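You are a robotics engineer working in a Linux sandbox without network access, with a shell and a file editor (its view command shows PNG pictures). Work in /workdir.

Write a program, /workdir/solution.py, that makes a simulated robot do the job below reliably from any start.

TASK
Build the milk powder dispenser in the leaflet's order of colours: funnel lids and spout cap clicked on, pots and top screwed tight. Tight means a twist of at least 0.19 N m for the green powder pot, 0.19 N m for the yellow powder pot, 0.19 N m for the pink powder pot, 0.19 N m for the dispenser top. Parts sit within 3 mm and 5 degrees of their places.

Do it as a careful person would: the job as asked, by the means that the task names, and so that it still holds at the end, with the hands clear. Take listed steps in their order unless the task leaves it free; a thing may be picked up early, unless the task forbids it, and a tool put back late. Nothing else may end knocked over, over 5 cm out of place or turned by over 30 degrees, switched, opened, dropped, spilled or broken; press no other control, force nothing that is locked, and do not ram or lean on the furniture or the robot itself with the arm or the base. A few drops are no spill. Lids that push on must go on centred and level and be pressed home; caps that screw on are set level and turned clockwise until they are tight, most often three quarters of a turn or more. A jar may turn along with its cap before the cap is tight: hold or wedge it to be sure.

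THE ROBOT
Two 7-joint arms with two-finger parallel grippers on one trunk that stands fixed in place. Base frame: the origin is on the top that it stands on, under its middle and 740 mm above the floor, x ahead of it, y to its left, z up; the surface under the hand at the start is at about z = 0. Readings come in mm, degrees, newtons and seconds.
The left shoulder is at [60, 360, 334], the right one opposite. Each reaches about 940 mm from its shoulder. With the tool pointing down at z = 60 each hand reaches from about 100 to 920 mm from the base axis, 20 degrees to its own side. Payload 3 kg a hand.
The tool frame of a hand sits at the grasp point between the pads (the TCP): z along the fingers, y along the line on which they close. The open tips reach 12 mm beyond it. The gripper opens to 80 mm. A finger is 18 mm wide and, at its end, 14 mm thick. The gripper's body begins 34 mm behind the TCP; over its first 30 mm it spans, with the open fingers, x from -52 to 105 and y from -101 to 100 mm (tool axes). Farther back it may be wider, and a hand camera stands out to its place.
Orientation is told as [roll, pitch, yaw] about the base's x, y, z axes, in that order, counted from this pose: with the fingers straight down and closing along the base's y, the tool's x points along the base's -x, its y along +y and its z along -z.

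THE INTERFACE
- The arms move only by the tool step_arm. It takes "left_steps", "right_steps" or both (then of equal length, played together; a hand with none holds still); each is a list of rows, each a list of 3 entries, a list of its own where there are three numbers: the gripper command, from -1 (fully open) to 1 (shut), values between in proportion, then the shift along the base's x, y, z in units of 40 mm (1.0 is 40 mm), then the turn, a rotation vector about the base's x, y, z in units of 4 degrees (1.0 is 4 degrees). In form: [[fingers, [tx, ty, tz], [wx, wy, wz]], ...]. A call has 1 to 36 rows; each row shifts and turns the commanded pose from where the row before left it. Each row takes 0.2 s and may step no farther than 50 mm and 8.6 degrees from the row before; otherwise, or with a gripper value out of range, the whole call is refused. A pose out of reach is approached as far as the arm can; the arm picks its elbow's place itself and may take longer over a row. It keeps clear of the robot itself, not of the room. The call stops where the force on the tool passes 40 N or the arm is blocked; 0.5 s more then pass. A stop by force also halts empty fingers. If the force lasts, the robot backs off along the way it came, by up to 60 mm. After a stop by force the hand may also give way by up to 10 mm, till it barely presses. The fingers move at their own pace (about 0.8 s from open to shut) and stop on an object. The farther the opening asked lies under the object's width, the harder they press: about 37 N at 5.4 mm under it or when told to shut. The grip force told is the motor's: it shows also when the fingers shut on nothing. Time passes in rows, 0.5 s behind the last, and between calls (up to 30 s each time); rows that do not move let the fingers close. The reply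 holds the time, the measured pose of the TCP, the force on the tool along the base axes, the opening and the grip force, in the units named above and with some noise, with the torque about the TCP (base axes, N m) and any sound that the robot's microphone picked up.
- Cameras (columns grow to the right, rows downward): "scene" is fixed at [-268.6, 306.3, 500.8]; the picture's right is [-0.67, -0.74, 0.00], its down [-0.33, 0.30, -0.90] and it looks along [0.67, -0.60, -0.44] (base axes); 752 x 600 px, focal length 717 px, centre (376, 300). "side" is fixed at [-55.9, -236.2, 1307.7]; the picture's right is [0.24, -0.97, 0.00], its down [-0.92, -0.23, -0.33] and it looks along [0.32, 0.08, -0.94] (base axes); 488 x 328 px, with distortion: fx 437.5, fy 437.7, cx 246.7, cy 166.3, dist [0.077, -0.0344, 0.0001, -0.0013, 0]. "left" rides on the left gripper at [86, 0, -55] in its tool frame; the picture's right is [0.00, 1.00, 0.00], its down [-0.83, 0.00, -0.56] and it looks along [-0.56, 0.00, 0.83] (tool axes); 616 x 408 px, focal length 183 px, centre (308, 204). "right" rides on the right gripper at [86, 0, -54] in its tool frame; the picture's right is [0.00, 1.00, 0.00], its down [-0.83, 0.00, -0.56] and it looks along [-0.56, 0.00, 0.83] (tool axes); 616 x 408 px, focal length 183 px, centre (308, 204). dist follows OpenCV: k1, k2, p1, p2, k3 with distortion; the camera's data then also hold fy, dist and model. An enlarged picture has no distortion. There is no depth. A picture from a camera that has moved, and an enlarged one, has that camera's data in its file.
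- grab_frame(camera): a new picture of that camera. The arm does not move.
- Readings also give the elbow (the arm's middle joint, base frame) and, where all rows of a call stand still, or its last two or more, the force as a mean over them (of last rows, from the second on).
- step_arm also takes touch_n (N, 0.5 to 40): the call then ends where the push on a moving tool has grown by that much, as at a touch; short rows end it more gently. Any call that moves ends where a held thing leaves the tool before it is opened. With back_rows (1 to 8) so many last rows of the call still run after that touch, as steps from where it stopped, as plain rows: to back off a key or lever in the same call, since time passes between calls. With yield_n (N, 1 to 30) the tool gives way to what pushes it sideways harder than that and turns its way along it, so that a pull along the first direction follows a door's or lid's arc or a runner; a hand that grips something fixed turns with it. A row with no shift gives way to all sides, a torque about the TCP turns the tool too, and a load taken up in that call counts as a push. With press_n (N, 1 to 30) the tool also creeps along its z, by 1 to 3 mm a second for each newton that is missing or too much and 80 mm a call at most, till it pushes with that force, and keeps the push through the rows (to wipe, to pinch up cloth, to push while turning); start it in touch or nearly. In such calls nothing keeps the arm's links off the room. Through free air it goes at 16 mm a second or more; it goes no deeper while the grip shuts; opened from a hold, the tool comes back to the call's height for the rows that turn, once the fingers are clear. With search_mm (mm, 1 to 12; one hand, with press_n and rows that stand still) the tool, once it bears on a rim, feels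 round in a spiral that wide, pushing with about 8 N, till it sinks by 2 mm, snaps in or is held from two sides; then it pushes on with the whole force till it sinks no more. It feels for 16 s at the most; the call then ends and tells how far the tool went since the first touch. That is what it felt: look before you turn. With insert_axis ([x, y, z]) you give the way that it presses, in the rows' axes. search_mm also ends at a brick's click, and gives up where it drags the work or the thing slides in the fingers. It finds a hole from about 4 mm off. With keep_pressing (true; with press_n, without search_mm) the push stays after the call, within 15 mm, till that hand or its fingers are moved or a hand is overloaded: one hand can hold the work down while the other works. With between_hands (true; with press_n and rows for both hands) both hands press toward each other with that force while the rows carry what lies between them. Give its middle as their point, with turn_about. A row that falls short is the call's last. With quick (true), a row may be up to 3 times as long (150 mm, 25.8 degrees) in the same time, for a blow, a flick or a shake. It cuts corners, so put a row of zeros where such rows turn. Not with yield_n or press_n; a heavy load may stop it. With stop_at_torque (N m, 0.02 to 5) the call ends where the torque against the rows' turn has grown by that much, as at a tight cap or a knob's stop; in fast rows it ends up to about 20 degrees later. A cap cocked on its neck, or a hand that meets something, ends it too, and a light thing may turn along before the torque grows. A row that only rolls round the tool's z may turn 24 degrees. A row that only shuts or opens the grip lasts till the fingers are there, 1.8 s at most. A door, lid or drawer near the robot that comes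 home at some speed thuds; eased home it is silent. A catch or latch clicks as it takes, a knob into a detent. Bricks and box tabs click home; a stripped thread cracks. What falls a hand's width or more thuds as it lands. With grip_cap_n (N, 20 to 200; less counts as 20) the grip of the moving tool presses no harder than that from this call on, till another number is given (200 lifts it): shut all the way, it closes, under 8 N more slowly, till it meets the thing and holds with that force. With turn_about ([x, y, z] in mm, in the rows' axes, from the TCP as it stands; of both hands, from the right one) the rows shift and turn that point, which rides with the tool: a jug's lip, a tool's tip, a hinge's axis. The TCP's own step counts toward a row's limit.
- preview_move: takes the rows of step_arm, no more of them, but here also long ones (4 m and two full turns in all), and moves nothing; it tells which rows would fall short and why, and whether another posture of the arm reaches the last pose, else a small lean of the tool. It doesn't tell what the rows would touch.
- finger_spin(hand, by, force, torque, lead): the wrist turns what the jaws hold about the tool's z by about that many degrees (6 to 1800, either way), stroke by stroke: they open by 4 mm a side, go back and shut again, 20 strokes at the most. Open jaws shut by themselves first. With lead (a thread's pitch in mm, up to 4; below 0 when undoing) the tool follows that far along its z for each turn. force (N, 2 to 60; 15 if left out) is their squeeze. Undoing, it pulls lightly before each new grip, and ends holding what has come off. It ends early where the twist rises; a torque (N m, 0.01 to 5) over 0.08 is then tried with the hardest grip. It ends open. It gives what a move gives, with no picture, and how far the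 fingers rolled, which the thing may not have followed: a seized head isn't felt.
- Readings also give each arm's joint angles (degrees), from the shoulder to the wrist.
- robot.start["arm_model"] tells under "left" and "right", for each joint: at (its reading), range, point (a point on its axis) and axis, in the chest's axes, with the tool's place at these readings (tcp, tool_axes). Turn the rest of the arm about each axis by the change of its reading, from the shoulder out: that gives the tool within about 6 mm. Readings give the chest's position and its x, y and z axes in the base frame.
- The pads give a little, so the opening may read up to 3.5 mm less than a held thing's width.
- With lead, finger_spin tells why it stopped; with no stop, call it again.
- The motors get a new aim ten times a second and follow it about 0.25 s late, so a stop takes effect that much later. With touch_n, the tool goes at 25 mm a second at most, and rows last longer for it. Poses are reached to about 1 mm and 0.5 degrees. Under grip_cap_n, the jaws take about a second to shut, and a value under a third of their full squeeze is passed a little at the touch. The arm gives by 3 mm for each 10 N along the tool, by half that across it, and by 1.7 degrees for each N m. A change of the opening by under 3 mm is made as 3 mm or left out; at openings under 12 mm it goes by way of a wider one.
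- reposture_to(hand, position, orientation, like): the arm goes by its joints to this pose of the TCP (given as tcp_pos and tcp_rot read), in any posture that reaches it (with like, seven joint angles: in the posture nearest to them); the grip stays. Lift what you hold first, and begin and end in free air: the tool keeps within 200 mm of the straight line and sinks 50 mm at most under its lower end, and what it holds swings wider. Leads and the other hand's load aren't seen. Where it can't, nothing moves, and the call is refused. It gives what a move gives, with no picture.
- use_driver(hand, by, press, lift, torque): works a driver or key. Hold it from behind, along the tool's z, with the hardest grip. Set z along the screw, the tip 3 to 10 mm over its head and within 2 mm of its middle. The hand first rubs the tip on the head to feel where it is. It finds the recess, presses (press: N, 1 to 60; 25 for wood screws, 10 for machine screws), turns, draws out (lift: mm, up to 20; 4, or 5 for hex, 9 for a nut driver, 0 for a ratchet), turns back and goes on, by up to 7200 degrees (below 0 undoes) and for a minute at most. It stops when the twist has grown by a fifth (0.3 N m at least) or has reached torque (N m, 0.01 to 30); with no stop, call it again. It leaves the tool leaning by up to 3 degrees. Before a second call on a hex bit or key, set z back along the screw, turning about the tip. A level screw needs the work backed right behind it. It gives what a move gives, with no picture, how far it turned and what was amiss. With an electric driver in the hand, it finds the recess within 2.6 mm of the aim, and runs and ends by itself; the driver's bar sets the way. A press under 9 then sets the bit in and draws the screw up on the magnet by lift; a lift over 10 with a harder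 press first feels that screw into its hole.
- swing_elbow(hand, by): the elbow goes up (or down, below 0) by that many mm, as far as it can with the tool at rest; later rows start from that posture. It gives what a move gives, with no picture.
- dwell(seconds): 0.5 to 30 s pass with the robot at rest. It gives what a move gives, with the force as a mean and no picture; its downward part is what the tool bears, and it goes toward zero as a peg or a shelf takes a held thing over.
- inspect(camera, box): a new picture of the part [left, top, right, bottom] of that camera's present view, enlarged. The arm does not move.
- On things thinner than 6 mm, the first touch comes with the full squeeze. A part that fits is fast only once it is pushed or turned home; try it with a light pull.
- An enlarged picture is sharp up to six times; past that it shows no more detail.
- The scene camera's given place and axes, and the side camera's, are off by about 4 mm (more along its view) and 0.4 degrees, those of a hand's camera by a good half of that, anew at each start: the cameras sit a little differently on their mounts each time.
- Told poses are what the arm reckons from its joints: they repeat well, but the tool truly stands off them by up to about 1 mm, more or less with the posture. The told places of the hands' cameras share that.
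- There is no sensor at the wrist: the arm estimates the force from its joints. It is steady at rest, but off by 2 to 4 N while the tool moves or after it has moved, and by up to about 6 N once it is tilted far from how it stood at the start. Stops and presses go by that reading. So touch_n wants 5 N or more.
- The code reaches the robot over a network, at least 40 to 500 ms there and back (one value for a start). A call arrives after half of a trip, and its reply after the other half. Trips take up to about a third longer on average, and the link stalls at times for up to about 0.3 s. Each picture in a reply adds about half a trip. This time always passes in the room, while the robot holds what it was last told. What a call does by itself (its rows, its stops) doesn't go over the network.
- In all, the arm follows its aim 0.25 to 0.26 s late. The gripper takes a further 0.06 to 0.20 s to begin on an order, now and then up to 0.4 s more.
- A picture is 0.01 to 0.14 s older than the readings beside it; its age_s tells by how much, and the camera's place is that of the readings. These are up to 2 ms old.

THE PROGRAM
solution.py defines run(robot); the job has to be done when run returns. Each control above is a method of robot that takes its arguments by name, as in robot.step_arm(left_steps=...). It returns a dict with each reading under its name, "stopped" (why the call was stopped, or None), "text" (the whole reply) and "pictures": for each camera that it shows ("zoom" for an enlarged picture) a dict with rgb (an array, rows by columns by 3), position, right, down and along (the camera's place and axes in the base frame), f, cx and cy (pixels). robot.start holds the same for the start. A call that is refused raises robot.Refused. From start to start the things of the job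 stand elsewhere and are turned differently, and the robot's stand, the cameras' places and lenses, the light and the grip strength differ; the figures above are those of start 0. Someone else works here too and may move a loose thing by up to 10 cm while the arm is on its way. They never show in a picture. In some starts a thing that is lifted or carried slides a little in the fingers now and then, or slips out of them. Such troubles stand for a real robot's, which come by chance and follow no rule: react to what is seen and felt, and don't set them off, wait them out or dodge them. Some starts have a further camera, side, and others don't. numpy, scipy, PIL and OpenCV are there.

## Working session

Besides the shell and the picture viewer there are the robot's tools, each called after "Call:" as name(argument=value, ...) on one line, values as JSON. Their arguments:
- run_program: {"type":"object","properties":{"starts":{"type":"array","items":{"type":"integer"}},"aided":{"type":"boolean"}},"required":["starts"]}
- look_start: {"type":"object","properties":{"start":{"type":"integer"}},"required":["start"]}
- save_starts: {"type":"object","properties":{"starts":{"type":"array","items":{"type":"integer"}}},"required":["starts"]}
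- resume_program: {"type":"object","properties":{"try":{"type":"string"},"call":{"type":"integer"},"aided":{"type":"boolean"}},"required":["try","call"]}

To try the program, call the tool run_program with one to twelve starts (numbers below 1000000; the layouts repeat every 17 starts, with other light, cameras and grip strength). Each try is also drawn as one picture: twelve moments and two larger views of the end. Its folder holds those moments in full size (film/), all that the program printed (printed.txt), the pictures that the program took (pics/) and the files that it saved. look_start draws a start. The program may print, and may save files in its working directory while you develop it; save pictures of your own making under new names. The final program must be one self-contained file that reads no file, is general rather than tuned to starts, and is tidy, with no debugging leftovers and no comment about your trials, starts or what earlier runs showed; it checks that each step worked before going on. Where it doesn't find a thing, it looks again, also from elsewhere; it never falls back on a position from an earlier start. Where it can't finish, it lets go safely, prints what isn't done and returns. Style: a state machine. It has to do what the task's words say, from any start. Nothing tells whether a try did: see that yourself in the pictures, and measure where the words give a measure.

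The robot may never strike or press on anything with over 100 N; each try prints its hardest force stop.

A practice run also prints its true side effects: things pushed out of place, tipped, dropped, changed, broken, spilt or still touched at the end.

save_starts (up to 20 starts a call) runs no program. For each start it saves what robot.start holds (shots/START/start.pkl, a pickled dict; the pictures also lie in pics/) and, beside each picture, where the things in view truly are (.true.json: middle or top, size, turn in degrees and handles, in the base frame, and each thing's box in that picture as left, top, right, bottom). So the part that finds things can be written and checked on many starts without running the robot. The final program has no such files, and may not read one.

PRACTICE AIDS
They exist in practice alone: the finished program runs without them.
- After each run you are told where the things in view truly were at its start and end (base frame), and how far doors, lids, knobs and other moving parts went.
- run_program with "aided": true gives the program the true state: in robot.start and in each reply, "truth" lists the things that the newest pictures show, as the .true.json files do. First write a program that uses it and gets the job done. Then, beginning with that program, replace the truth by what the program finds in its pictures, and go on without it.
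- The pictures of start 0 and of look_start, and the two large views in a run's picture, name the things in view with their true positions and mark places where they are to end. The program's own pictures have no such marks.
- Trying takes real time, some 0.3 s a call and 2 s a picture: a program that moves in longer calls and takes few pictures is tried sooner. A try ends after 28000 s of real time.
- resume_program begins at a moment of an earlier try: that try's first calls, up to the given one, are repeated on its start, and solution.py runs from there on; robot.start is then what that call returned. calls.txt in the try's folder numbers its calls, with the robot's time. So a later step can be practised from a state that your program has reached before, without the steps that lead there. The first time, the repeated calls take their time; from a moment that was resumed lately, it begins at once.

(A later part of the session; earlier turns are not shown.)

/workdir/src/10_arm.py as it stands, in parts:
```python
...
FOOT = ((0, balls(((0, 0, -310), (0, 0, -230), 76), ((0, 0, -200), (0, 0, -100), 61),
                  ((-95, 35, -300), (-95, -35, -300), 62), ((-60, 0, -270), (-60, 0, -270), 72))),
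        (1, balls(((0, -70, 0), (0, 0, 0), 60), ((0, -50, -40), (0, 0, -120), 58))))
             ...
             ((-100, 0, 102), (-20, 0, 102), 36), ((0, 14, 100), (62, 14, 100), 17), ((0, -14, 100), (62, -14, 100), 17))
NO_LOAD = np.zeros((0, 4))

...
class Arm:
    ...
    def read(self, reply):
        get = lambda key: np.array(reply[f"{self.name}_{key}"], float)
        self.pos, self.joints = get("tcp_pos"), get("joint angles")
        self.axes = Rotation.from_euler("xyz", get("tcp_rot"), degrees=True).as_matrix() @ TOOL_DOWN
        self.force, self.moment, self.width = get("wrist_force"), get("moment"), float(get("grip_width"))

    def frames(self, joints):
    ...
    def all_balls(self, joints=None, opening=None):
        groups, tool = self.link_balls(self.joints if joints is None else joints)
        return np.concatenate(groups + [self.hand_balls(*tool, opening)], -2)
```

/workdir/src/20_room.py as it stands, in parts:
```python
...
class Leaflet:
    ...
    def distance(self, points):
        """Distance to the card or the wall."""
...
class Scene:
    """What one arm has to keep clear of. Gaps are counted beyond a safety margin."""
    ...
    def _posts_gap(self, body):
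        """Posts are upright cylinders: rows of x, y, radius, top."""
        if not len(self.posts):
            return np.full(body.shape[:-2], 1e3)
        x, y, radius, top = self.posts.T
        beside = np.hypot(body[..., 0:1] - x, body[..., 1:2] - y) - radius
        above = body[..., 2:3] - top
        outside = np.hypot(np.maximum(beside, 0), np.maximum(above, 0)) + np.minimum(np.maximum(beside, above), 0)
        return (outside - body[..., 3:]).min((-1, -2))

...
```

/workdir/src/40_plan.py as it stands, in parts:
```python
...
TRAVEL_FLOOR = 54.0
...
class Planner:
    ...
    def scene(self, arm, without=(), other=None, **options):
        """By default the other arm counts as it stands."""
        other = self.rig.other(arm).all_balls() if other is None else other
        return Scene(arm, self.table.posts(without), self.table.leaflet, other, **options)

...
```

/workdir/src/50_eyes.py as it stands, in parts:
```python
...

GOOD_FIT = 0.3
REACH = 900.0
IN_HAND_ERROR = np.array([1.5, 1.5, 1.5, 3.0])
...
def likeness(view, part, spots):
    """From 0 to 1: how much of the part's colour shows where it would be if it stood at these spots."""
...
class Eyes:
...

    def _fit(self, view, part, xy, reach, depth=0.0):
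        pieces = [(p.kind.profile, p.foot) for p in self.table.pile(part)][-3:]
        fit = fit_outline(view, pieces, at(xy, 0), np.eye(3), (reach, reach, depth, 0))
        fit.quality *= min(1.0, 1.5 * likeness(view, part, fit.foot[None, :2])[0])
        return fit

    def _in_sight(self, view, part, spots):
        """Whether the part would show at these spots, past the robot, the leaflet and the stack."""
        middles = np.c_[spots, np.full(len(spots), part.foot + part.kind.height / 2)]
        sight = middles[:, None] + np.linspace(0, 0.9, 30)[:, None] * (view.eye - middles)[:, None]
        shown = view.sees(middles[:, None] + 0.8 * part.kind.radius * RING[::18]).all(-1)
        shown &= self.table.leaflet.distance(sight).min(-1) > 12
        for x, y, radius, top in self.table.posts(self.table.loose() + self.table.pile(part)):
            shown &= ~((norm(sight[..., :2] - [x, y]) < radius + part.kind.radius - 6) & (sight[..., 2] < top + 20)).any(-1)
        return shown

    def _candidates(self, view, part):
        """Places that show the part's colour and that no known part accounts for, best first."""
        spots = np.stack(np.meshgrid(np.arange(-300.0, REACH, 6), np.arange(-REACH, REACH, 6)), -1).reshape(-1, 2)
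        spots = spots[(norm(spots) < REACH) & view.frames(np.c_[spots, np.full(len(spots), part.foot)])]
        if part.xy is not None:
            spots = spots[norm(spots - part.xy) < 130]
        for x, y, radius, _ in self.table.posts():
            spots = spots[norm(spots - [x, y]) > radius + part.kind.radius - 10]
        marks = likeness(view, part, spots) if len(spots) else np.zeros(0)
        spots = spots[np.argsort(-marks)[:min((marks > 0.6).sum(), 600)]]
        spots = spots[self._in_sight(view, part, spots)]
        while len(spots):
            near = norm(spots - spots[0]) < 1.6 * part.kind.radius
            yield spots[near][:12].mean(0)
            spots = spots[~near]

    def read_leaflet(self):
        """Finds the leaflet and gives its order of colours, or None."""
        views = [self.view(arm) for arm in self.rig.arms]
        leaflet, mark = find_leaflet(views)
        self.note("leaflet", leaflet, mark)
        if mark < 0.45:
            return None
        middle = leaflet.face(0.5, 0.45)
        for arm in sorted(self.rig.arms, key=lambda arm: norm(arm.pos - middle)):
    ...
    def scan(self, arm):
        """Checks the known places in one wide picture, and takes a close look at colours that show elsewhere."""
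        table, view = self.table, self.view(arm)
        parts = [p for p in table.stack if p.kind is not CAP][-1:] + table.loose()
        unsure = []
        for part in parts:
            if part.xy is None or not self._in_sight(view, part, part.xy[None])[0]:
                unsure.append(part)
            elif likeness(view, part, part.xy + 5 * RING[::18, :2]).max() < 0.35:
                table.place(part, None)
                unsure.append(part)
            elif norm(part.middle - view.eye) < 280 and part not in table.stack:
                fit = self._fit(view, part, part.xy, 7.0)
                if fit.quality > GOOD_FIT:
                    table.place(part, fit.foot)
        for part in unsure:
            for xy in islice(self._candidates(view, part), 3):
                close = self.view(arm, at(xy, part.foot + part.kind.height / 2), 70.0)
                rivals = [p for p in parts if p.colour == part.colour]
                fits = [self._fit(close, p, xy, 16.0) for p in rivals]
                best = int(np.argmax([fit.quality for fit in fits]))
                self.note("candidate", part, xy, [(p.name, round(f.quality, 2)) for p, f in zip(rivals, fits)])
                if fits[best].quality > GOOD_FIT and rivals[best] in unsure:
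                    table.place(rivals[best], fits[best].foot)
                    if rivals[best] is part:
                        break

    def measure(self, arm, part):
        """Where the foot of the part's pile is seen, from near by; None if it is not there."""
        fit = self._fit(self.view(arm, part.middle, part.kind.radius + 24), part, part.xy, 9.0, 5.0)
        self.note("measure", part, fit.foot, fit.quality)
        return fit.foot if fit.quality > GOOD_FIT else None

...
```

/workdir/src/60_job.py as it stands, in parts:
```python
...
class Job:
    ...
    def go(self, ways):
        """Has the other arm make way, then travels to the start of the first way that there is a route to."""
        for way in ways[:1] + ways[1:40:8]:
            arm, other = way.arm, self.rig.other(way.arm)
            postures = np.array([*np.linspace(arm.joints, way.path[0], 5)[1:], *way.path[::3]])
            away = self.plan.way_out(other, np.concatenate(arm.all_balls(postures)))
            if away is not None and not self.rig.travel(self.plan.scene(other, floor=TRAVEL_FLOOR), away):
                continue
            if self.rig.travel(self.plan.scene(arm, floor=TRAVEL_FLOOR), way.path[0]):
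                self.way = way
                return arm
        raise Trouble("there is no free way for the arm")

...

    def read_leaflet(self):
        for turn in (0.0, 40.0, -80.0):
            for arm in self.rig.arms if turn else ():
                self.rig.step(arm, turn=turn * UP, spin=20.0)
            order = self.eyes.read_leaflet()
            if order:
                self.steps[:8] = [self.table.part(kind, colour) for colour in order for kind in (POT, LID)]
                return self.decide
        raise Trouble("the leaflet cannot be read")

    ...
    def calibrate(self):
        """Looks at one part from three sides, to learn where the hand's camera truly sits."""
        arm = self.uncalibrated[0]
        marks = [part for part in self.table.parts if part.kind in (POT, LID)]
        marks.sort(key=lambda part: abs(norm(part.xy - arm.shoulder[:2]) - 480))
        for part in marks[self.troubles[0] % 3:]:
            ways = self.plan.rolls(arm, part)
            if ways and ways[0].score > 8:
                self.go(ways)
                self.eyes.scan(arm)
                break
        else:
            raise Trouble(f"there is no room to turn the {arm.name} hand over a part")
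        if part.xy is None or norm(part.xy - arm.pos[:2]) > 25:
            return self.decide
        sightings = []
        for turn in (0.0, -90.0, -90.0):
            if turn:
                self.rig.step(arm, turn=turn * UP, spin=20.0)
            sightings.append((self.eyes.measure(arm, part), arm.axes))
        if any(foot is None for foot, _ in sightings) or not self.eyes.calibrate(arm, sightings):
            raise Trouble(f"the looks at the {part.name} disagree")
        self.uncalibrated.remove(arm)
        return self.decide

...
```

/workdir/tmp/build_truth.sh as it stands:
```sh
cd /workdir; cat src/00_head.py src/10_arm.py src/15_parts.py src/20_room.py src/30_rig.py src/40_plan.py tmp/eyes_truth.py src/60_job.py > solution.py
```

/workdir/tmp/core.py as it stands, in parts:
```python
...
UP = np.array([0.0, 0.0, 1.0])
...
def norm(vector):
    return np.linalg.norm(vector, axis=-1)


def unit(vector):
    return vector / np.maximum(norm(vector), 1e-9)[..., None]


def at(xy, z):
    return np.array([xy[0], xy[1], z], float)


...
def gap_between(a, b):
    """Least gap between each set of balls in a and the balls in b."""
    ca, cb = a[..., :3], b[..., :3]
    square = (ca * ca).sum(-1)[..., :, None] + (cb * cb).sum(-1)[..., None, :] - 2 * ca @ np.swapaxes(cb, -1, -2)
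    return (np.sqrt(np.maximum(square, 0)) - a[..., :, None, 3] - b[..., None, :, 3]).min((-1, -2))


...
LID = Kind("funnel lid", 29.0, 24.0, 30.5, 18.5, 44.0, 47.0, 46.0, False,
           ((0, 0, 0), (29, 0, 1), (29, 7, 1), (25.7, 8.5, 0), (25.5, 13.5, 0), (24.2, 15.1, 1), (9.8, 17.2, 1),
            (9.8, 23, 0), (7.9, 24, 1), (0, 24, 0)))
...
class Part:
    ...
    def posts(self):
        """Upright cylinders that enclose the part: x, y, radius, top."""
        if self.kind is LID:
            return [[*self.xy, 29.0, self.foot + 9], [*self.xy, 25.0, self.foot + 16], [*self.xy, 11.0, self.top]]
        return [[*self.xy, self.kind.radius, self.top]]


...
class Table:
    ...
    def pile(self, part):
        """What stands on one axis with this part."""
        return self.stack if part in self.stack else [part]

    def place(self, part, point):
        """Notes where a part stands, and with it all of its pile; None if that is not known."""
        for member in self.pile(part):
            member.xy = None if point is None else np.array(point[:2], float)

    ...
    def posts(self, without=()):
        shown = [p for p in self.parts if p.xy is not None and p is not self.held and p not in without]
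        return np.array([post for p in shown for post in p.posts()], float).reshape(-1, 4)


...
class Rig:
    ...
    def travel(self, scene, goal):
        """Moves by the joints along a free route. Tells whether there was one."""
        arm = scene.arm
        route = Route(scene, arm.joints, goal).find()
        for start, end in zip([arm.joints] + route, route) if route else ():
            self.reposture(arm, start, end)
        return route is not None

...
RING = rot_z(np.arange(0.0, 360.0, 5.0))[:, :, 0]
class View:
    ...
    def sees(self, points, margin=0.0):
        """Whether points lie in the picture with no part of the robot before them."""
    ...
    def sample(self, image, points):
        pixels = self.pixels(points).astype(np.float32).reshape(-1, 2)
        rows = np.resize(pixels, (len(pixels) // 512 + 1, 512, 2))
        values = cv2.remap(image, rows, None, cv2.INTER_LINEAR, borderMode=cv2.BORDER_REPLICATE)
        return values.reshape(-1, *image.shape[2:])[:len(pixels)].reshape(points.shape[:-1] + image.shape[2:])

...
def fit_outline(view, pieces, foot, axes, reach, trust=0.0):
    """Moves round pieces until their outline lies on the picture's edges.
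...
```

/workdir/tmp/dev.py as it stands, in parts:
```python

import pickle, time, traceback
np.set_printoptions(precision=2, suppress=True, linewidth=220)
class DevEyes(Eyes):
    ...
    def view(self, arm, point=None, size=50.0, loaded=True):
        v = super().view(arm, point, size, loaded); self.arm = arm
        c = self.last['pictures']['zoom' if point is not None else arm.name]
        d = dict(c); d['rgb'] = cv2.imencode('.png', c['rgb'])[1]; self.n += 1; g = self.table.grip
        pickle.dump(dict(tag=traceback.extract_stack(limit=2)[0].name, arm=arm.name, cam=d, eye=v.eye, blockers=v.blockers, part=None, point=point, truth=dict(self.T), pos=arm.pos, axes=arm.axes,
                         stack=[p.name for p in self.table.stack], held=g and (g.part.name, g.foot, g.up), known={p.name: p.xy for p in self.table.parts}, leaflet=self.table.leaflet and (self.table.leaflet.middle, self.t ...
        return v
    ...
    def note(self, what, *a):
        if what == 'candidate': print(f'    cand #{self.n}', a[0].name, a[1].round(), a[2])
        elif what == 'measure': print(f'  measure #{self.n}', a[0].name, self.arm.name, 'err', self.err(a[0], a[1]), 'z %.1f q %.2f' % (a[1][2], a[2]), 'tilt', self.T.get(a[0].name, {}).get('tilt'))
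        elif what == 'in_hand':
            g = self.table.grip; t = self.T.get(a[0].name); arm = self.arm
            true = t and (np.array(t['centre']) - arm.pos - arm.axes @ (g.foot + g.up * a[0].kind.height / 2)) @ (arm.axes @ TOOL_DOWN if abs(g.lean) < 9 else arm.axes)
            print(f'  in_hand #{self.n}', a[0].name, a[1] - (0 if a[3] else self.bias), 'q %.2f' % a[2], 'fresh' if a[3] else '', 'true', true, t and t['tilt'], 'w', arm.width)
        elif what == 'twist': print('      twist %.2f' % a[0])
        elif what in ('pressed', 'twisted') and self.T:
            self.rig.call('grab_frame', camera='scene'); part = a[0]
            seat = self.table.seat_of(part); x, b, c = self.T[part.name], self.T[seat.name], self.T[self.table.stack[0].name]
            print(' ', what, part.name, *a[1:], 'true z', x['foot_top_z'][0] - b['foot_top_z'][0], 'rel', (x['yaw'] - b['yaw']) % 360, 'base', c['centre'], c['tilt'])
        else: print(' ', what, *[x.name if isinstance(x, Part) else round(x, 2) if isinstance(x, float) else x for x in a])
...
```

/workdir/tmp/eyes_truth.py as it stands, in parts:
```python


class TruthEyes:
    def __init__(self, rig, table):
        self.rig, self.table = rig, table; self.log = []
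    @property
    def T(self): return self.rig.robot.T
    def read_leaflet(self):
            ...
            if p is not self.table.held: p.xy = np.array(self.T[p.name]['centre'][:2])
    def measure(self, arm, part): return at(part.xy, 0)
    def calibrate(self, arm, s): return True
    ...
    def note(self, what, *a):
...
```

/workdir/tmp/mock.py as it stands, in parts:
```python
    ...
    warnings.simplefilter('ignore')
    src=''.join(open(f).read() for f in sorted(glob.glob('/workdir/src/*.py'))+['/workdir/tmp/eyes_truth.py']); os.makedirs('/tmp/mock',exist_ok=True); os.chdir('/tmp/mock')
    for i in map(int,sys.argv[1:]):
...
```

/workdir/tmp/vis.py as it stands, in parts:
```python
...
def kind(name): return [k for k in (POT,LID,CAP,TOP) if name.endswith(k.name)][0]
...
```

Call:
resume_program(try="016_start21", call=33)

```text
start 21: the program ran to its end; ended at 38 s after 33 calls; force stops 0; side effects: none; picture: runs/017_start21/film.png
truly, at the start (base frame, mm): blue powder pot middle [41.0, -168.0, 26.0], turned 31.0 degrees; blue funnel lid middle [332.0, -184.0, 12.0], turned -180.0 degrees; green powder pot middle [290.0, -345.0, 26.0], turned -118.0 degrees; green funnel lid middle [130.0, -45.0, 12.0], turned 75.0 degrees; yellow powder pot middle [207.0, 217.0, 26.0], turned -27.0 degrees; yellow funnel lid middle [528.0, 117.0, 12.0], turned 130.0 degrees; pink powder pot middle [309.0, -97.0, 26.0], turned 115.0 degrees; pink funnel lid middle [231.0, -232.0, 12.0], turned -124.0 degrees; spout cap middle [415.0, -194.0, 6.0], turned -113.0 degrees; dispenser top middle [175.0, 49.0, 14.0], turned 106.0 degrees; dispenser leaflet middle [587.0, -245.0, 133.0], turned -87.0 degrees
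truly, at the end (base frame, mm): blue powder pot middle [41.0, -168.0, 26.0], turned 31.0 degrees; blue funnel lid middle [332.0, -184.0, 12.0], turned -180.0 degrees; green powder pot middle [290.0, -345.0, 26.0], turned -118.0 degrees; green funnel lid middle [130.0, -45.0, 12.0], turned 75.0 degrees; yellow powder pot middle [207.0, 217.0, 26.0], turned -27.0 degrees; yellow funnel lid middle [528.0, 117.0, 12.0], turned 130.0 degrees; pink powder pot middle [309.0, -97.0, 26.0], turned 115.0 degrees; pink funnel lid middle [231.0, -232.0, 12.0], turned -124.0 degrees; spout cap middle [415.0, -194.0, 6.0], turned -113.0 degrees; dispenser top middle [175.0, 49.0, 14.0], turned 106.0 degrees
other -30 30 ["0: r 210 gap 22 e robot's body", "90: r 204 gap 23 e robot's body", "180: r 150 gap 20 e robot's body", "270: r 198 gap 17 e robot's body"]
other -30 120 ['0: r 174 gap 0  the other arm', '90: r 168 gap 0  the other arm', '180: r 120 gap 5  the other arm', '270: r 168 gap 2  the other arm']
other -70 30 ["0: r 210 gap 22 e robot's body", "90: r 204 gap 23 e robot's body", "180: r 150 gap 20 e robot's body", "270: r 198 gap 17 e robot's body"]
other -70 120 ['0: r 174 gap 0  the other arm', '90: r 162 gap -6  the other arm', '180: r 120 gap 5  the other arm', '270: r 162 gap -4  the other arm']
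own 0 30 ['0: r 204 gap 16 t the shoulder', '90: r 204 gap 23 t the shoulder', "180: r 150 gap 20 e robot's body", "270: r 270 gap 89 e robot's body"]
own 0 120 ["0: r 258 gap 84 e robot's body", "90: r 258 gap 90 e robot's body", "180: r 276 gap 156 e robot's body", "270: r 258 gap 92 e robot's body"]
own 60 30 ['0: r 204 gap 16 t the shoulder', "90: r 204 gap 23 e robot's body", "180: r 150 gap 20 e robot's body", '270: r 204 gap 23 t the shoulder']
own 60 120 ['0: r 252 gap 78 t the shoulder', '90: r 252 gap 84 t the shoulder', '180: r 282 gap 162 t the shoulder', '270: r 252 gap 86 t the shoulder']
right hand would fall short: row 9, 10, 11, 12, 13, 14, 15, 16, 17, 18, 19, 20, 21, 22, 23, 24, 25, 26, 27, 28, 29, 30, 31, 32, 33, 34 (row 9: joint 4 at its end (1 is at the shoulder); short by 6.0 mm and 0.0 degrees; no clear posture reaches the last pose from here)
```

```bash
cd /workdir && python3 - <<'E'
def sub(p,a,b):
    s=open(p).read(); assert a in s,(p,a); open(p,'w').write(s.replace(a,b))
sub('src/10_arm.py','''((-60, 0, -270), (-60, 0, -270), 72))),''','''((-60, 0, -270), (-60, 0, -270), 72),
                  ((0, 78, -324), (-90, 78, -324), 26), ((0, -78, -324), (-90, -78, -324), 26))),''')
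sub('src/10_arm.py','NO_LOAD = np.zeros((0, 4))','STAND_RADIUS, STAND_HEIGHT = 102.0, 150.0\nNO_LOAD = np.zeros((0, 4))')
sub('src/40_plan.py','''        return Scene(arm, self.table.posts(without), self.table.leaflet, other, **options)''',
'''        stands = [[*each.shoulder[:2], STAND_RADIUS, STAND_HEIGHT] for each in self.rig.arms]
        return Scene(arm, np.vstack([self.table.posts(without), stands]), self.table.leaflet, other, **options)''')
sub('src/20_room.py','''        if not len(self.posts):
            return np.full(body.shape[:-2], 1e3)
''','')
sub('src/60_job.py','''                continue
            if self.rig.travel(self.plan.scene(arm, floor=TRAVEL_FLOOR), way.path[0]):
                self.way = way''','''                continue
            if gap_between(arm.all_balls(way.path), other.all_balls()).min() < 10:
                continue
            if self.rig.travel(self.plan.scene(arm, floor=TRAVEL_FLOOR), way.path[0]):
                self.way = way''')
p='src/50_eyes.py'; s=open(p).read()
a=s.index('    def _fit(self'); b=s.index('    def read_leaflet')
s=s[:a]+'''    def _fit(self, view, part, xy, reach, depth=0.0):
        pieces = [(p.kind.profile, p.foot) for p in self.table.pile(part)][-3:]
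        fit = fit_outline(view, pieces, at(xy, 0), np.eye(3), (reach, reach, depth, 0))
        fit.quality *= min(1.0, 1.5 * likeness(view, part, fit.foot[None, :2])[0])
        return fit

    def _identify(self, arm, xy, rivals):
        """Which of the rivals stands near xy, and where; None if none does. A lid is told by its dark spout."""
        view = self.view(arm, at(xy, rivals[0].foot + rivals[0].kind.height / 2), 70.0)
        best, found = SURE_FIT, None
        for part in rivals:
            fit = self._fit(view, part, xy, 22.0)
            mouth = fit.foot + (part.top - 1) * UP
            inner, outer = (np.median(view.sample(view.image, mouth + radius * RING[::9])[:, 0]) for radius in (4, 17))
            self.note("candidate", part, xy, fit.quality, inner - outer)
            if fit.quality > best and (part in self.table.stack or (inner < outer - 0.4) == (part.kind is LID)):
                best, found = fit.quality, (part, fit.foot)
        return found

    def _in_sight(self, view, part, spots):
        """Whether the part would show at these spots, in line with no other thing."""
        middles = np.c_[spots, np.full(len(spots), part.foot + part.kind.height / 2)]
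        sight = middles[:, None] + np.linspace(0, 0.9, 30)[:, None] * (view.eye - middles)[:, None]
        shown = view.sees(middles[:, None] + part.kind.radius * RING[::9]).all(-1)
        shown &= self.table.leaflet.distance(sight).min(-1) > 12
        for other in self.table.parts:
            if other.xy is not None and other is not self.table.held and other not in self.table.pile(part):
                miss = norm(np.cross(unit(middles - view.eye), other.middle - view.eye))
                shown &= miss > np.hypot(other.kind.radius, other.kind.height / 2) + 6
        return shown

    def _candidates(self, view, part):
        """Places that show the part's colour and that no known part accounts for, best first."""
        spots = np.stack(np.meshgrid(np.arange(-300.0, REACH, 6), np.arange(-REACH, REACH, 6)), -1).reshape(-1, 2)
        spots = spots[(norm(spots) < REACH) & view.frames(np.c_[spots, np.full(len(spots), part.foot)])]
        if part.xy is not None:
            spots = spots[(norm(spots - part.xy) < 130) & (norm(spots - part.xy) > 30)]
        marks = likeness(view, part, spots) if len(spots) else np.zeros(0)
        spots = spots[np.argsort(-marks)[:min((marks > 0.6).sum(), 1500)]]
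        while len(spots := spots[self._in_sight(view, part, spots)]):
            near = norm(spots - spots[0]) < 1.6 * part.kind.radius
            yield spots[near][:12].mean(0)
            spots = spots[~near]

'''+s[b:]
a=s.index('        for part in unsure:'); b=s.index('    def measure(')
s=s[:a]+'''        for part in unsure:
            for xy in islice(self._candidates(view, part), 3):
                found = self._identify(arm, xy, [part] + [p for p in unsure if p.colour == part.colour and p is not part])
                if found:
                    table.place(*found)
                    if found[0] is part:
                        break

'''+s[b:]
s=s.replace('GOOD_FIT = 0.3\n','GOOD_FIT, SURE_FIT = 0.33, 0.48\n')
s=s.replace('''    def measure(self, arm, part):''','''    def measure(self, arm, part, depth=4.0):''').replace('part, part.xy, 9.0, 5.0)','part, part.xy, 6.0 + depth, depth)')
s=s.replace('''                fit = self._fit(view, part, part.xy, 7.0)
                if fit.quality > GOOD_FIT:''','''                fit = self._fit(view, part, part.xy, 12.0)
                if fit.quality > SURE_FIT:''')
open(p,'w').write(s)
sub('src/60_job.py','self.eyes.measure(arm, part), arm.axes','self.eyes.measure(arm, part, depth=10.0), arm.axes')
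sub('tmp/eyes_truth.py','def measure(self, arm, part)','def measure(self, arm, part, depth=0)')
sub('tmp/dev.py',"a[0].name, a[1].round(), a[2])","a[0].name, a[1].round(), '%.2f %.2f' % a[2:])")
sub('tmp/dev.py',"import pickle, time, traceback\n","""import pickle, time, traceback, builtins
LOG = open('log.txt', 'w')
def print(*a):
    builtins.print(*a, file=LOG, flush=True)
    if not str(a[0]).startswith((' ', '[')): builtins.print(*a)
""")
sub('tmp/dev.py',"pos=arm.pos, axes=arm.axes,","pos=arm.pos, axes=arm.axes, joints={a.name: a.joints for a in self.rig.arms},")
E
OPENBLAS_NUM_THREADS=1 python3 tmp/mock.py 2 3 4 6 7 8 & OPENBLAS_NUM_THREADS=1 python3 tmp/mock.py 10 13 14 15 16; wait; sh tmp/build.sh tmp/dev.py
```

```text
2 36s calls 286 travel 62 site [ 440. -120.] 10  ['hold 90/101/-4', 'hold 180/25/1', 'hold 135/0/13', 'hold 180/0/4', 'The dispenser is built.']
10 52s calls 310 travel 88 site [300. -20.] 10  ['hold 180/79/-2', 'hold 180/25/-2', 'hold 135/0/0', 'hold 45/0/5', 'The dispenser is built.']
3 40s calls 296 travel 76 site [320. -80.] 10  ['hold 180/79/-1', 'hold 180/25/2', 'hold 45/0/8', 'hold 180/0/2', 'The dispenser is built.']
13 39s calls 302 travel 82 site [ 420. -180.] 10  ['hold 180/79/1', 'hold 45/47/11', 'hold 45/0/10', 'hold 90/0/4', 'The dispenser is built.']
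4 32s calls 305 travel 81 site [380.   0.] 10  ['hold 180/79/1', 'hold 135/25/1', 'hold 90/0/13', 'hold 135/0/7', 'The dispenser is built.']
14 55s calls 315 travel 95 site [ 340. -100.] 10  ['hold 180/79/0', 'hold 180/25/0', 'hold 180/0/11', 'hold 180/0/0', 'The dispenser is built.']
15 37s calls 290 travel 72 site [260. -20.] 10  ['hold 180/79/2', 'hold 135/25/0', 'hold 90/0/12', 'hold 90/0/5', 'The dispenser is built.']
6 93s calls 316 travel 96 site [280. -40.] 10  ['hold 180/101/-3', 'hold 180/47/-1', 'hold 180/0/0', 'hold 180/0/-3', 'The dispenser is built.']
16 30s calls 293 travel 73 site [ 280. -140.] 10  ['hold 90/79/-2', 'hold 90/25/-2', 'hold 45/0/14', 'hold 45/0/5', 'The dispenser is built.']
7 47s calls 319 travel 94 site [ 418. -120.] 10  ['hold 90/123/0', 'hold 45/69/4', 'hold 135/0/13', 'hold 180/0/4', 'The dispenser is built.']
8 26s calls 292 travel 69 site [ 428. -190.] 10  ['hold 180/79/1', 'hold 180/25/0', 'hold 90/0/12', 'hold 135/0/4', 'The dispenser is built.']
```

Call:
run_program(starts=[34,35,36,37,38,39,40,41,42,43], aided=true)

```text
start 34: the program ran to its end; ended at 671 s after 441 calls; force stops 0; side effects: none; picture: runs/018_start34/film.png
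truly, at the start (base frame, mm): blue powder pot middle [484.0, -239.0, 26.0], turned 4.0 degrees; blue funnel lid middle [213.0, 66.0, 12.0], turned -110.0 degrees; green powder pot middle [513.0, -356.0, 26.0], turned 35.0 degrees; green funnel lid middle [256.0, -172.0, 12.0], turned 108.0 degrees; yellow powder pot middle [170.0, -89.0, 26.0], turned -77.0 degrees; yellow funnel lid middle [423.0, -136.0, 12.0], turned 23.0 degrees; pink powder pot middle [336.0, -23.0, 26.0], turned -119.0 degrees; pink funnel lid middle [370.0, -408.0, 12.0], turned -148.0 degrees; spout cap middle [278.0, -360.0, 6.0], turned 124.0 degrees; dispenser top middle [312.0, -276.0, 14.0], turned 163.0 degrees; dispenser leaflet middle [505.0, 90.0, 133.0], turned -49.0 degrees
truly, at the end (base frame, mm): blue powder pot middle [484.0, -242.0, 26.0], turned 52.0 degrees; blue funnel lid middle [484.0, -242.0, 58.0], turned -100.0 degrees; green powder pot middle [484.0, -242.0, 80.0], turned 88.0 degrees; green funnel lid middle [484.0, -242.0, 112.0], turned -175.0 degrees; yellow powder pot middle [484.0, -242.0, 134.0], turned 147.0 degrees; yellow funnel lid middle [484.0, -242.0, 166.0], turned 44.0 degrees; pink powder pot middle [484.0, -242.0, 188.0], turned 179.0 degrees; pink funnel lid middle [484.0, -242.0, 220.0], turned -110.0 degrees; spout cap middle [484.0, -242.0, 232.0], turned 143.0 degrees; dispenser top middle [484.0, -242.0, 231.0], turned 71.0 degrees; dispenser leaflet middle [505.0, 90.0, 133.0], turned -49.0 degrees
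grasp: the right hand was stopped: stopped in row 5 (right hand): the held thing left the tool; the commanded pose is now the measured one
The dispenser is built.

start 35: the program ran to its end; ended at 683 s after 457 calls; force stops 0; side effects: none; picture: runs/018_start35/film.png
truly, at the start (base frame, mm): blue powder pot middle [202.0, -92.0, 26.0], turned -131.0 degrees; blue funnel lid middle [310.0, -314.0, 12.0], turned 175.0 degrees; green powder pot middle [455.0, -479.0, 26.0], turned 62.0 degrees; green funnel lid middle [404.0, -169.0, 12.0], turned -51.0 degrees; yellow powder pot middle [58.0, 98.0, 26.0], turned -75.0 degrees; yellow funnel lid middle [176.0, -213.0, 12.0], turned 51.0 degrees; pink powder pot middle [517.0, -219.0, 26.0], turned 24.0 degrees; pink funnel lid middle [368.0, -408.0, 12.0], turned 152.0 degrees; spout cap middle [106.0, 38.0, 6.0], turned -113.0 degrees; dispenser top middle [247.0, 59.0, 14.0], turned 28.0 degrees; dispenser leaflet middle [498.0, 93.0, 133.0], turned -58.0 degrees
truly, at the end (base frame, mm): blue powder pot middle [322.0, -73.0, 26.0], turned -14.0 degrees; blue funnel lid middle [322.0, -73.0, 58.0], turned 1.0 degrees; green powder pot middle [322.0, -73.0, 80.0], turned 178.0 degrees; green funnel lid middle [322.0, -73.0, 112.0], turned 30.0 degrees; yellow powder pot middle [322.0, -73.0, 134.0], turned 157.0 degrees; yellow funnel lid middle [322.0, -73.0, 166.0], turned -93.0 degrees; pink powder pot middle [322.0, -73.0, 189.0], turned -166.0 degrees; pink funnel lid middle [322.0, -74.0, 221.0], turned -36.0 degrees; spout cap middle [323.0, -74.0, 233.0], turned 90.0 degrees; dispenser top middle [323.0, -74.0, 231.0], turned 159.0 degrees; dispenser leaflet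 middle [498.0, 93.0, 133.0], turned -58.0 degrees
The dispenser is built.

start 36: the program ran to its end; ended at 663 s after 433 calls; force stops 0; side effects: none; picture: runs/018_start36/film.png
truly, at the start (base frame, mm): blue powder pot middle [154.0, -219.0, 26.0], turned 64.0 degrees; blue funnel lid middle [273.0, 65.0, 12.0], turned -50.0 degrees; green powder pot middle [476.0, -384.0, 26.0], turned -157.0 degrees; green funnel lid middle [262.0, -280.0, 12.0], turned -165.0 degrees; yellow powder pot middle [156.0, -10.0, 26.0], turned 64.0 degrees; yellow funnel lid middle [230.0, -173.0, 12.0], turned 56.0 degrees; pink powder pot middle [320.0, -66.0, 26.0], turned -3.0 degrees; pink funnel lid middle [436.0, -252.0, 12.0], turned -172.0 degrees; spout cap middle [73.0, -157.0, 6.0], turned -119.0 degrees; dispenser top middle [318.0, -213.0, 14.0], turned 46.0 degrees; dispenser leaflet middle [592.0, 16.0, 133.0], turned -54.0 degrees
truly, at the end (base frame, mm): blue powder pot middle [442.0, -124.0, 26.0], turned 167.0 degrees; blue funnel lid middle [442.0, -124.0, 58.0], turned -71.0 degrees; green powder pot middle [442.0, -124.0, 80.0], turned -119.0 degrees; green funnel lid middle [442.0, -124.0, 112.0], turned -3.0 degrees; yellow powder pot middle [442.0, -124.0, 134.0], turned -163.0 degrees; yellow funnel lid middle [442.0, -124.0, 166.0], turned -125.0 degrees; pink powder pot middle [442.0, -124.0, 188.0], turned 162.0 degrees; pink funnel lid middle [442.0, -124.0, 220.0], turned 75.0 degrees; spout cap middle [442.0, -124.0, 232.0], turned -173.0 degrees; dispenser top middle [442.0, -124.0, 231.0], turned -142.0 degrees; dispenser leaflet middle [592.0, 16.0, 133.0], turned -54.0 degrees
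The dispenser is built.

start 37: the program ran to its end; ended at 800 s after 514 calls; force stops 0; side effects: none; picture: runs/018_start37/film.png
truly, at the start (base frame, mm): blue powder pot middle [489.0, -266.0, 26.0], turned 75.0 degrees; blue funnel lid middle [229.0, 159.0, 12.0], turned 69.0 degrees; green powder pot middle [620.0, -551.0, 26.0], turned -151.0 degrees; green funnel lid middle [327.0, -251.0, 12.0], turned -62.0 degrees; yellow powder pot middle [127.0, -212.0, 26.0], turned 155.0 degrees; yellow funnel lid middle [201.0, -96.0, 12.0], turned -152.0 degrees; pink powder pot middle [424.0, -356.0, 26.0], turned 19.0 degrees; pink funnel lid middle [490.0, -472.0, 12.0], turned 84.0 degrees; spout cap middle [418.0, -178.0, 6.0], turned -39.0 degrees; dispenser top middle [142.0, 5.0, 14.0], turned -92.0 degrees; dispenser leaflet middle [536.0, -5.0, 133.0], turned -43.0 degrees
truly, at the end (base frame, mm): blue powder pot middle [323.0, -78.0, 26.0], turned -144.0 degrees; blue funnel lid middle [323.0, -78.0, 58.0], turned 143.0 degrees; green powder pot middle [323.0, -78.0, 80.0], turned -64.0 degrees; green funnel lid middle [323.0, -78.0, 112.0], turned -175.0 degrees; yellow powder pot middle [323.0, -78.0, 134.0], turned -14.0 degrees; yellow funnel lid middle [323.0, -78.0, 166.0], turned 27.0 degrees; pink powder pot middle [323.0, -78.0, 188.0], turned -162.0 degrees; pink funnel lid middle [323.0, -78.0, 220.0], turned 23.0 degrees; spout cap middle [323.0, -78.0, 232.0], turned -164.0 degrees; dispenser top middle [323.0, -78.0, 231.0], turned 29.0 degrees; dispenser leaflet middle [536.0, -5.0, 133.0], turned -43.0 degrees
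grasp: the right hand was stopped: stopped in row 5 (right hand): the held thing left the tool; the commanded pose is now the measured one
tighten: reposture_to was refused: it found no way there; nothing moved
carry: the right arm did not arrive: stopped (right hand): the held thing left the tool; the commanded pose is now the measured one
The dispenser is built.

start 38: the program ran to its end; ended at 824 s after 572 calls; force stops 2, the hardest at 42 N; side effects: none; picture: runs/018_start38/film.png
truly, at the start (base frame, mm): blue powder pot middle [41.0, -168.0, 26.0], turned 31.0 degrees; blue funnel lid middle [332.0, -184.0, 12.0], turned -180.0 degrees; green powder pot middle [290.0, -345.0, 26.0], turned -118.0 degrees; green funnel lid middle [130.0, -45.0, 12.0], turned 75.0 degrees; yellow powder pot middle [207.0, 217.0, 26.0], turned -27.0 degrees; yellow funnel lid middle [528.0, 117.0, 12.0], turned 130.0 degrees; pink powder pot middle [309.0, -97.0, 26.0], turned 115.0 degrees; pink funnel lid middle [231.0, -232.0, 12.0], turned -124.0 degrees; spout cap middle [415.0, -194.0, 6.0], turned -113.0 degrees; dispenser top middle [175.0, 49.0, 14.0], turned 106.0 degrees; dispenser leaflet middle [587.0, -245.0, 133.0], turned -87.0 degrees
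truly, at the end (base frame, mm): blue powder pot middle [333.0, 39.0, 26.0], turned 109.0 degrees; blue funnel lid middle [333.0, 39.0, 58.0], turned -146.0 degrees; green powder pot middle [333.0, 39.0, 80.0], turned 125.0 degrees; green funnel lid middle [333.0, 39.0, 112.0], turned -155.0 degrees; yellow powder pot middle [333.0, 39.0, 134.0], turned 6.0 degrees; yellow funnel lid middle [333.0, 39.0, 166.0], turned 14.0 degrees; pink powder pot middle [333.0, 39.0, 188.0], turned -164.0 degrees; pink funnel lid middle [333.0, 39.0, 220.0], turned 160.0 degrees; spout cap middle [333.0, 39.0, 232.0], turned 143.0 degrees; dispenser top middle [333.0, 39.0, 231.0], turned -9.0 degrees; dispenser leaflet middle [587.0, -245.0, 133.0], turned -87.0 degrees
tighten: the green powder pot does not show in the fingers
recover: the right hand was stopped: stopped in row 7 (right hand): the force on the tool passed its limit at 40 N (the readings are from after the stop); the commanded pose is now the measured one
tighten: the right hand was stopped: stopped in row 7 (right hand): the held thing left the tool; the commanded pose is now the measured one
grasp: the right hand was stopped: stopped in row 5 (right hand): the held thing left the tool; the commanded pose is now the measured one
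carry: the left arm did not arrive: stopped (left hand): the held thing left the tool; the commanded pose is now the measured one
grasp: the dispenser top is not where it was
The dispenser is built.

start 39: the program ran to its end; ended at 996 s after 564 calls; force stops 0; side effects: none; picture: runs/018_start39/film.png
truly, at the start (base frame, mm): blue powder pot middle [283.0, -322.0, 26.0], turned 49.0 degrees; blue funnel lid middle [167.0, -243.0, 12.0], turned 141.0 degrees; green powder pot middle [627.0, -363.0, 26.0], turned -107.0 degrees; green funnel lid middle [419.0, -248.0, 12.0], turned 138.0 degrees; yellow powder pot middle [142.0, 113.0, 26.0], turned -106.0 degrees; yellow funnel lid middle [169.0, -23.0, 12.0], turned 89.0 degrees; pink powder pot middle [401.0, -87.0, 26.0], turned -154.0 degrees; pink funnel lid middle [580.0, -263.0, 12.0], turned -61.0 degrees; spout cap middle [273.0, -108.0, 6.0], turned -106.0 degrees; dispenser top middle [321.0, -209.0, 14.0], turned -58.0 degrees; dispenser leaflet middle [493.0, 57.0, 133.0], turned -42.0 degrees
truly, at the end (base frame, mm): blue powder pot middle [254.0, -1.0, 26.0], turned -169.0 degrees; blue funnel lid middle [254.0, -1.0, 58.0], turned 178.0 degrees; green powder pot middle [254.0, -1.0, 80.0], turned -57.0 degrees; green funnel lid middle [254.0, -1.0, 112.0], turned -68.0 degrees; yellow powder pot middle [254.0, -1.0, 134.0], turned 168.0 degrees; yellow funnel lid middle [254.0, -1.0, 166.0], turned -94.0 degrees; pink powder pot middle [254.0, -1.0, 188.0], turned 9.0 degrees; pink funnel lid middle [254.0, -1.0, 220.0], turned 148.0 degrees; spout cap middle [254.0, -1.0, 232.0], turned 132.0 degrees; dispenser top middle [254.0, -1.0, 231.0], turned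 90.0 degrees; dispenser leaflet middle [493.0, 57.0, 133.0], turned -42.0 degrees
grasp: the fingers shut to 0.0 mm on the blue funnel lid
tighten: reposture_to was refused: it found no way there; nothing moved
tighten: reposture_to was refused: it found no way there; nothing moved
tighten: reposture_to was refused: it found no way there; nothing moved
tighten: reposture_to was refused: it found no way there; nothing moved
regrip: reposture_to was refused: it found no way there; nothing moved
tighten: reposture_to was refused: it found no way there; nothing moved
The dispenser is built.

start 40: the program ran to its end; ended at 805 s after 414 calls; force stops 0; side effects: none; picture: runs/018_start40/film.png
truly, at the start (base frame, mm): blue powder pot middle [346.0, -264.0, 26.0], turned 62.0 degrees; blue funnel lid middle [188.0, -156.0, 12.0], turned 41.0 degrees; green powder pot middle [437.0, -442.0, 26.0], turned -85.0 degrees; green funnel lid middle [292.0, -352.0, 12.0], turned -123.0 degrees; yellow powder pot middle [192.0, 84.0, 26.0], turned -165.0 degrees; yellow funnel lid middle [62.0, 180.0, 12.0], turned 125.0 degrees; pink powder pot middle [519.0, -294.0, 26.0], turned -1.0 degrees; pink funnel lid middle [645.0, -478.0, 12.0], turned -131.0 degrees; spout cap middle [264.0, -170.0, 6.0], turned 132.0 degrees; dispenser top middle [407.0, -172.0, 14.0], turned 86.0 degrees; dispenser leaflet middle [527.0, 7.0, 133.0], turned -44.0 degrees
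truly, at the end (base frame, mm): blue powder pot middle [283.0, -36.0, 26.0], turned 153.0 degrees; blue funnel lid middle [283.0, -36.0, 58.0], turned 80.0 degrees; green powder pot middle [283.0, -36.0, 80.0], turned -122.0 degrees; green funnel lid middle [283.0, -36.0, 112.0], turned -71.0 degrees; yellow powder pot middle [283.0, -36.0, 134.0], turned -99.0 degrees; yellow funnel lid middle [62.0, 180.0, 12.0], turned 125.0 degrees; pink powder pot middle [519.0, -294.0, 26.0], turned -1.0 degrees; pink funnel lid middle [645.0, -478.0, 12.0], turned -131.0 degrees; spout cap middle [264.0, -170.0, 6.0], turned 132.0 degrees; dispenser top middle [407.0, -172.0, 14.0], turned 86.0 degrees; dispenser leaflet middle [527.0, 7.0, 133.0], turned -44.0 degrees
tighten: reposture_to was refused: it found no way there; nothing moved
tighten: reposture_to was refused: it found no way there; nothing moved
tighten: reposture_to was refused: it found no way there; nothing moved
tighten: reposture_to was refused: it found no way there; nothing moved
tighten: reposture_to was refused: it found no way there; nothing moved
tighten: reposture_to was refused: it found no way there; nothing moved
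tighten: reposture_to was refused: it found no way there; nothing moved
tighten: reposture_to was refused: it found no way there; nothing moved
Not done: yellow powder pot, yellow funnel lid, pink powder pot, pink funnel lid, spout cap, dispenser top

start 41: the program ran to its end; ended at 797 s after 468 calls; force stops 0; side effects: none; picture: runs/018_start41/film.png
truly, at the start (base frame, mm): blue powder pot middle [240.0, -269.0, 26.0], turned -34.0 degrees; blue funnel lid middle [-114.0, 136.0, 12.0], turned 19.0 degrees; green powder pot middle [502.0, -185.0, 26.0], turned -9.0 degrees; green funnel lid middle [415.0, -331.0, 12.0], turned -6.0 degrees; yellow powder pot middle [152.0, 68.0, 26.0], turned 128.0 degrees; yellow funnel lid middle [300.0, -128.0, 12.0], turned 20.0 degrees; pink powder pot middle [299.0, -1.0, 26.0], turned -32.0 degrees; pink funnel lid middle [352.0, -207.0, 12.0], turned 136.0 degrees; spout cap middle [93.0, -202.0, 6.0], turned -15.0 degrees; dispenser top middle [194.0, -167.0, 14.0], turned 136.0 degrees; dispenser leaflet middle [592.0, 14.0, 133.0], turned -37.0 degrees
truly, at the end (base frame, mm): blue powder pot middle [424.0, -113.0, 26.0], turned 50.0 degrees; blue funnel lid middle [424.0, -113.0, 58.0], turned -29.0 degrees; green powder pot middle [424.0, -113.0, 80.0], turned -142.0 degrees; green funnel lid middle [424.0, -113.0, 112.0], turned 101.0 degrees; yellow powder pot middle [424.0, -113.0, 134.0], turned 164.0 degrees; yellow funnel lid middle [424.0, -113.0, 166.0], turned 173.0 degrees; pink powder pot middle [424.0, -113.0, 189.0], turned -178.0 degrees; pink funnel lid middle [424.0, -113.0, 221.0], turned -24.0 degrees; spout cap middle [424.0, -113.0, 233.0], turned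 -85.0 degrees; dispenser top middle [424.0, -113.0, 231.0], turned 21.0 degrees; dispenser leaflet middle [592.0, 14.0, 133.0], turned -37.0 degrees
The dispenser is built.

start 42: the program ran to its end; ended at 652 s after 434 calls; force stops 0; side effects: none; picture: runs/018_start42/film.png
truly, at the start (base frame, mm): blue powder pot middle [428.0, -190.0, 26.0], turned 136.0 degrees; blue funnel lid middle [123.0, 44.0, 12.0], turned 137.0 degrees; green powder pot middle [658.0, -294.0, 26.0], turned -72.0 degrees; green funnel lid middle [563.0, -376.0, 12.0], turned -155.0 degrees; yellow powder pot middle [41.0, 188.0, 26.0], turned -40.0 degrees; yellow funnel lid middle [223.0, -57.0, 12.0], turned 120.0 degrees; pink powder pot middle [342.0, -34.0, 26.0], turned 88.0 degrees; pink funnel lid middle [314.0, -164.0, 12.0], turned -87.0 degrees; spout cap middle [280.0, 124.0, 6.0], turned -98.0 degrees; dispenser top middle [122.0, -193.0, 14.0], turned -140.0 degrees; dispenser leaflet middle [560.0, 71.0, 133.0], turned -47.0 degrees
truly, at the end (base frame, mm): blue powder pot middle [430.0, -196.0, 26.0], turned -156.0 degrees; blue funnel lid middle [430.0, -196.0, 58.0], turned 175.0 degrees; green powder pot middle [430.0, -196.0, 80.0], turned 28.0 degrees; green funnel lid middle [430.0, -196.0, 112.0], turned -77.0 degrees; yellow powder pot middle [430.0, -196.0, 134.0], turned 11.0 degrees; yellow funnel lid middle [430.0, -196.0, 166.0], turned -72.0 degrees; pink powder pot middle [430.0, -196.0, 188.0], turned 16.0 degrees; pink funnel lid middle [430.0, -196.0, 220.0], turned -154.0 degrees; spout cap middle [430.0, -196.0, 232.0], turned 115.0 degrees; dispenser top middle [430.0, -196.0, 231.0], turned 132.0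 degrees; dispenser leaflet middle [560.0, 71.0, 133.0], turned -47.0 degrees
The dispenser is built.

start 43: the program ran to its end; ended at 778 s after 471 calls; force stops 0; side effects: none; picture: runs/018_start43/film.png
truly, at the start (base frame, mm): blue powder pot middle [426.0, -110.0, 26.0], turned 44.0 degrees; blue funnel lid middle [317.0, -129.0, 12.0], turned 158.0 degrees; green powder pot middle [591.0, -356.0, 26.0], turned 73.0 degrees; green funnel lid middle [311.0, -287.0, 12.0], turned 21.0 degrees; yellow powder pot middle [154.0, 135.0, 26.0], turned 165.0 degrees; yellow funnel lid middle [163.0, -12.0, 12.0], turned 88.0 degrees; pink powder pot middle [438.0, -487.0, 26.0], turned -62.0 degrees; pink funnel lid middle [488.0, -193.0, 12.0], turned 165.0 degrees; spout cap middle [101.0, -87.0, 6.0], turned 130.0 degrees; dispenser top middle [167.0, -282.0, 14.0], turned -134.0 degrees; dispenser leaflet middle [521.0, 71.0, 133.0], turned -40.0 degrees
truly, at the end (base frame, mm): blue powder pot middle [395.0, -96.0, 26.0], turned 147.0 degrees; blue funnel lid middle [395.0, -96.0, 58.0], turned -162.0 degrees; green powder pot middle [395.0, -96.0, 80.0], turned 131.0 degrees; green funnel lid middle [395.0, -96.0, 112.0], turned -20.0 degrees; yellow powder pot middle [395.0, -96.0, 134.0], turned -116.0 degrees; yellow funnel lid middle [395.0, -96.0, 166.0], turned -132.0 degrees; pink powder pot middle [395.0, -96.0, 189.0], turned 82.0 degrees; pink funnel lid middle [395.0, -96.0, 221.0], turned 20.0 degrees; spout cap middle [395.0, -96.0, 233.0], turned 76.0 degrees; dispenser top middle [395.0, -96.0, 231.0], turned 140.0 degrees; dispenser leaflet middle [521.0, 71.0, 133.0], turned -40.0 degrees
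The dispenser is built.
```

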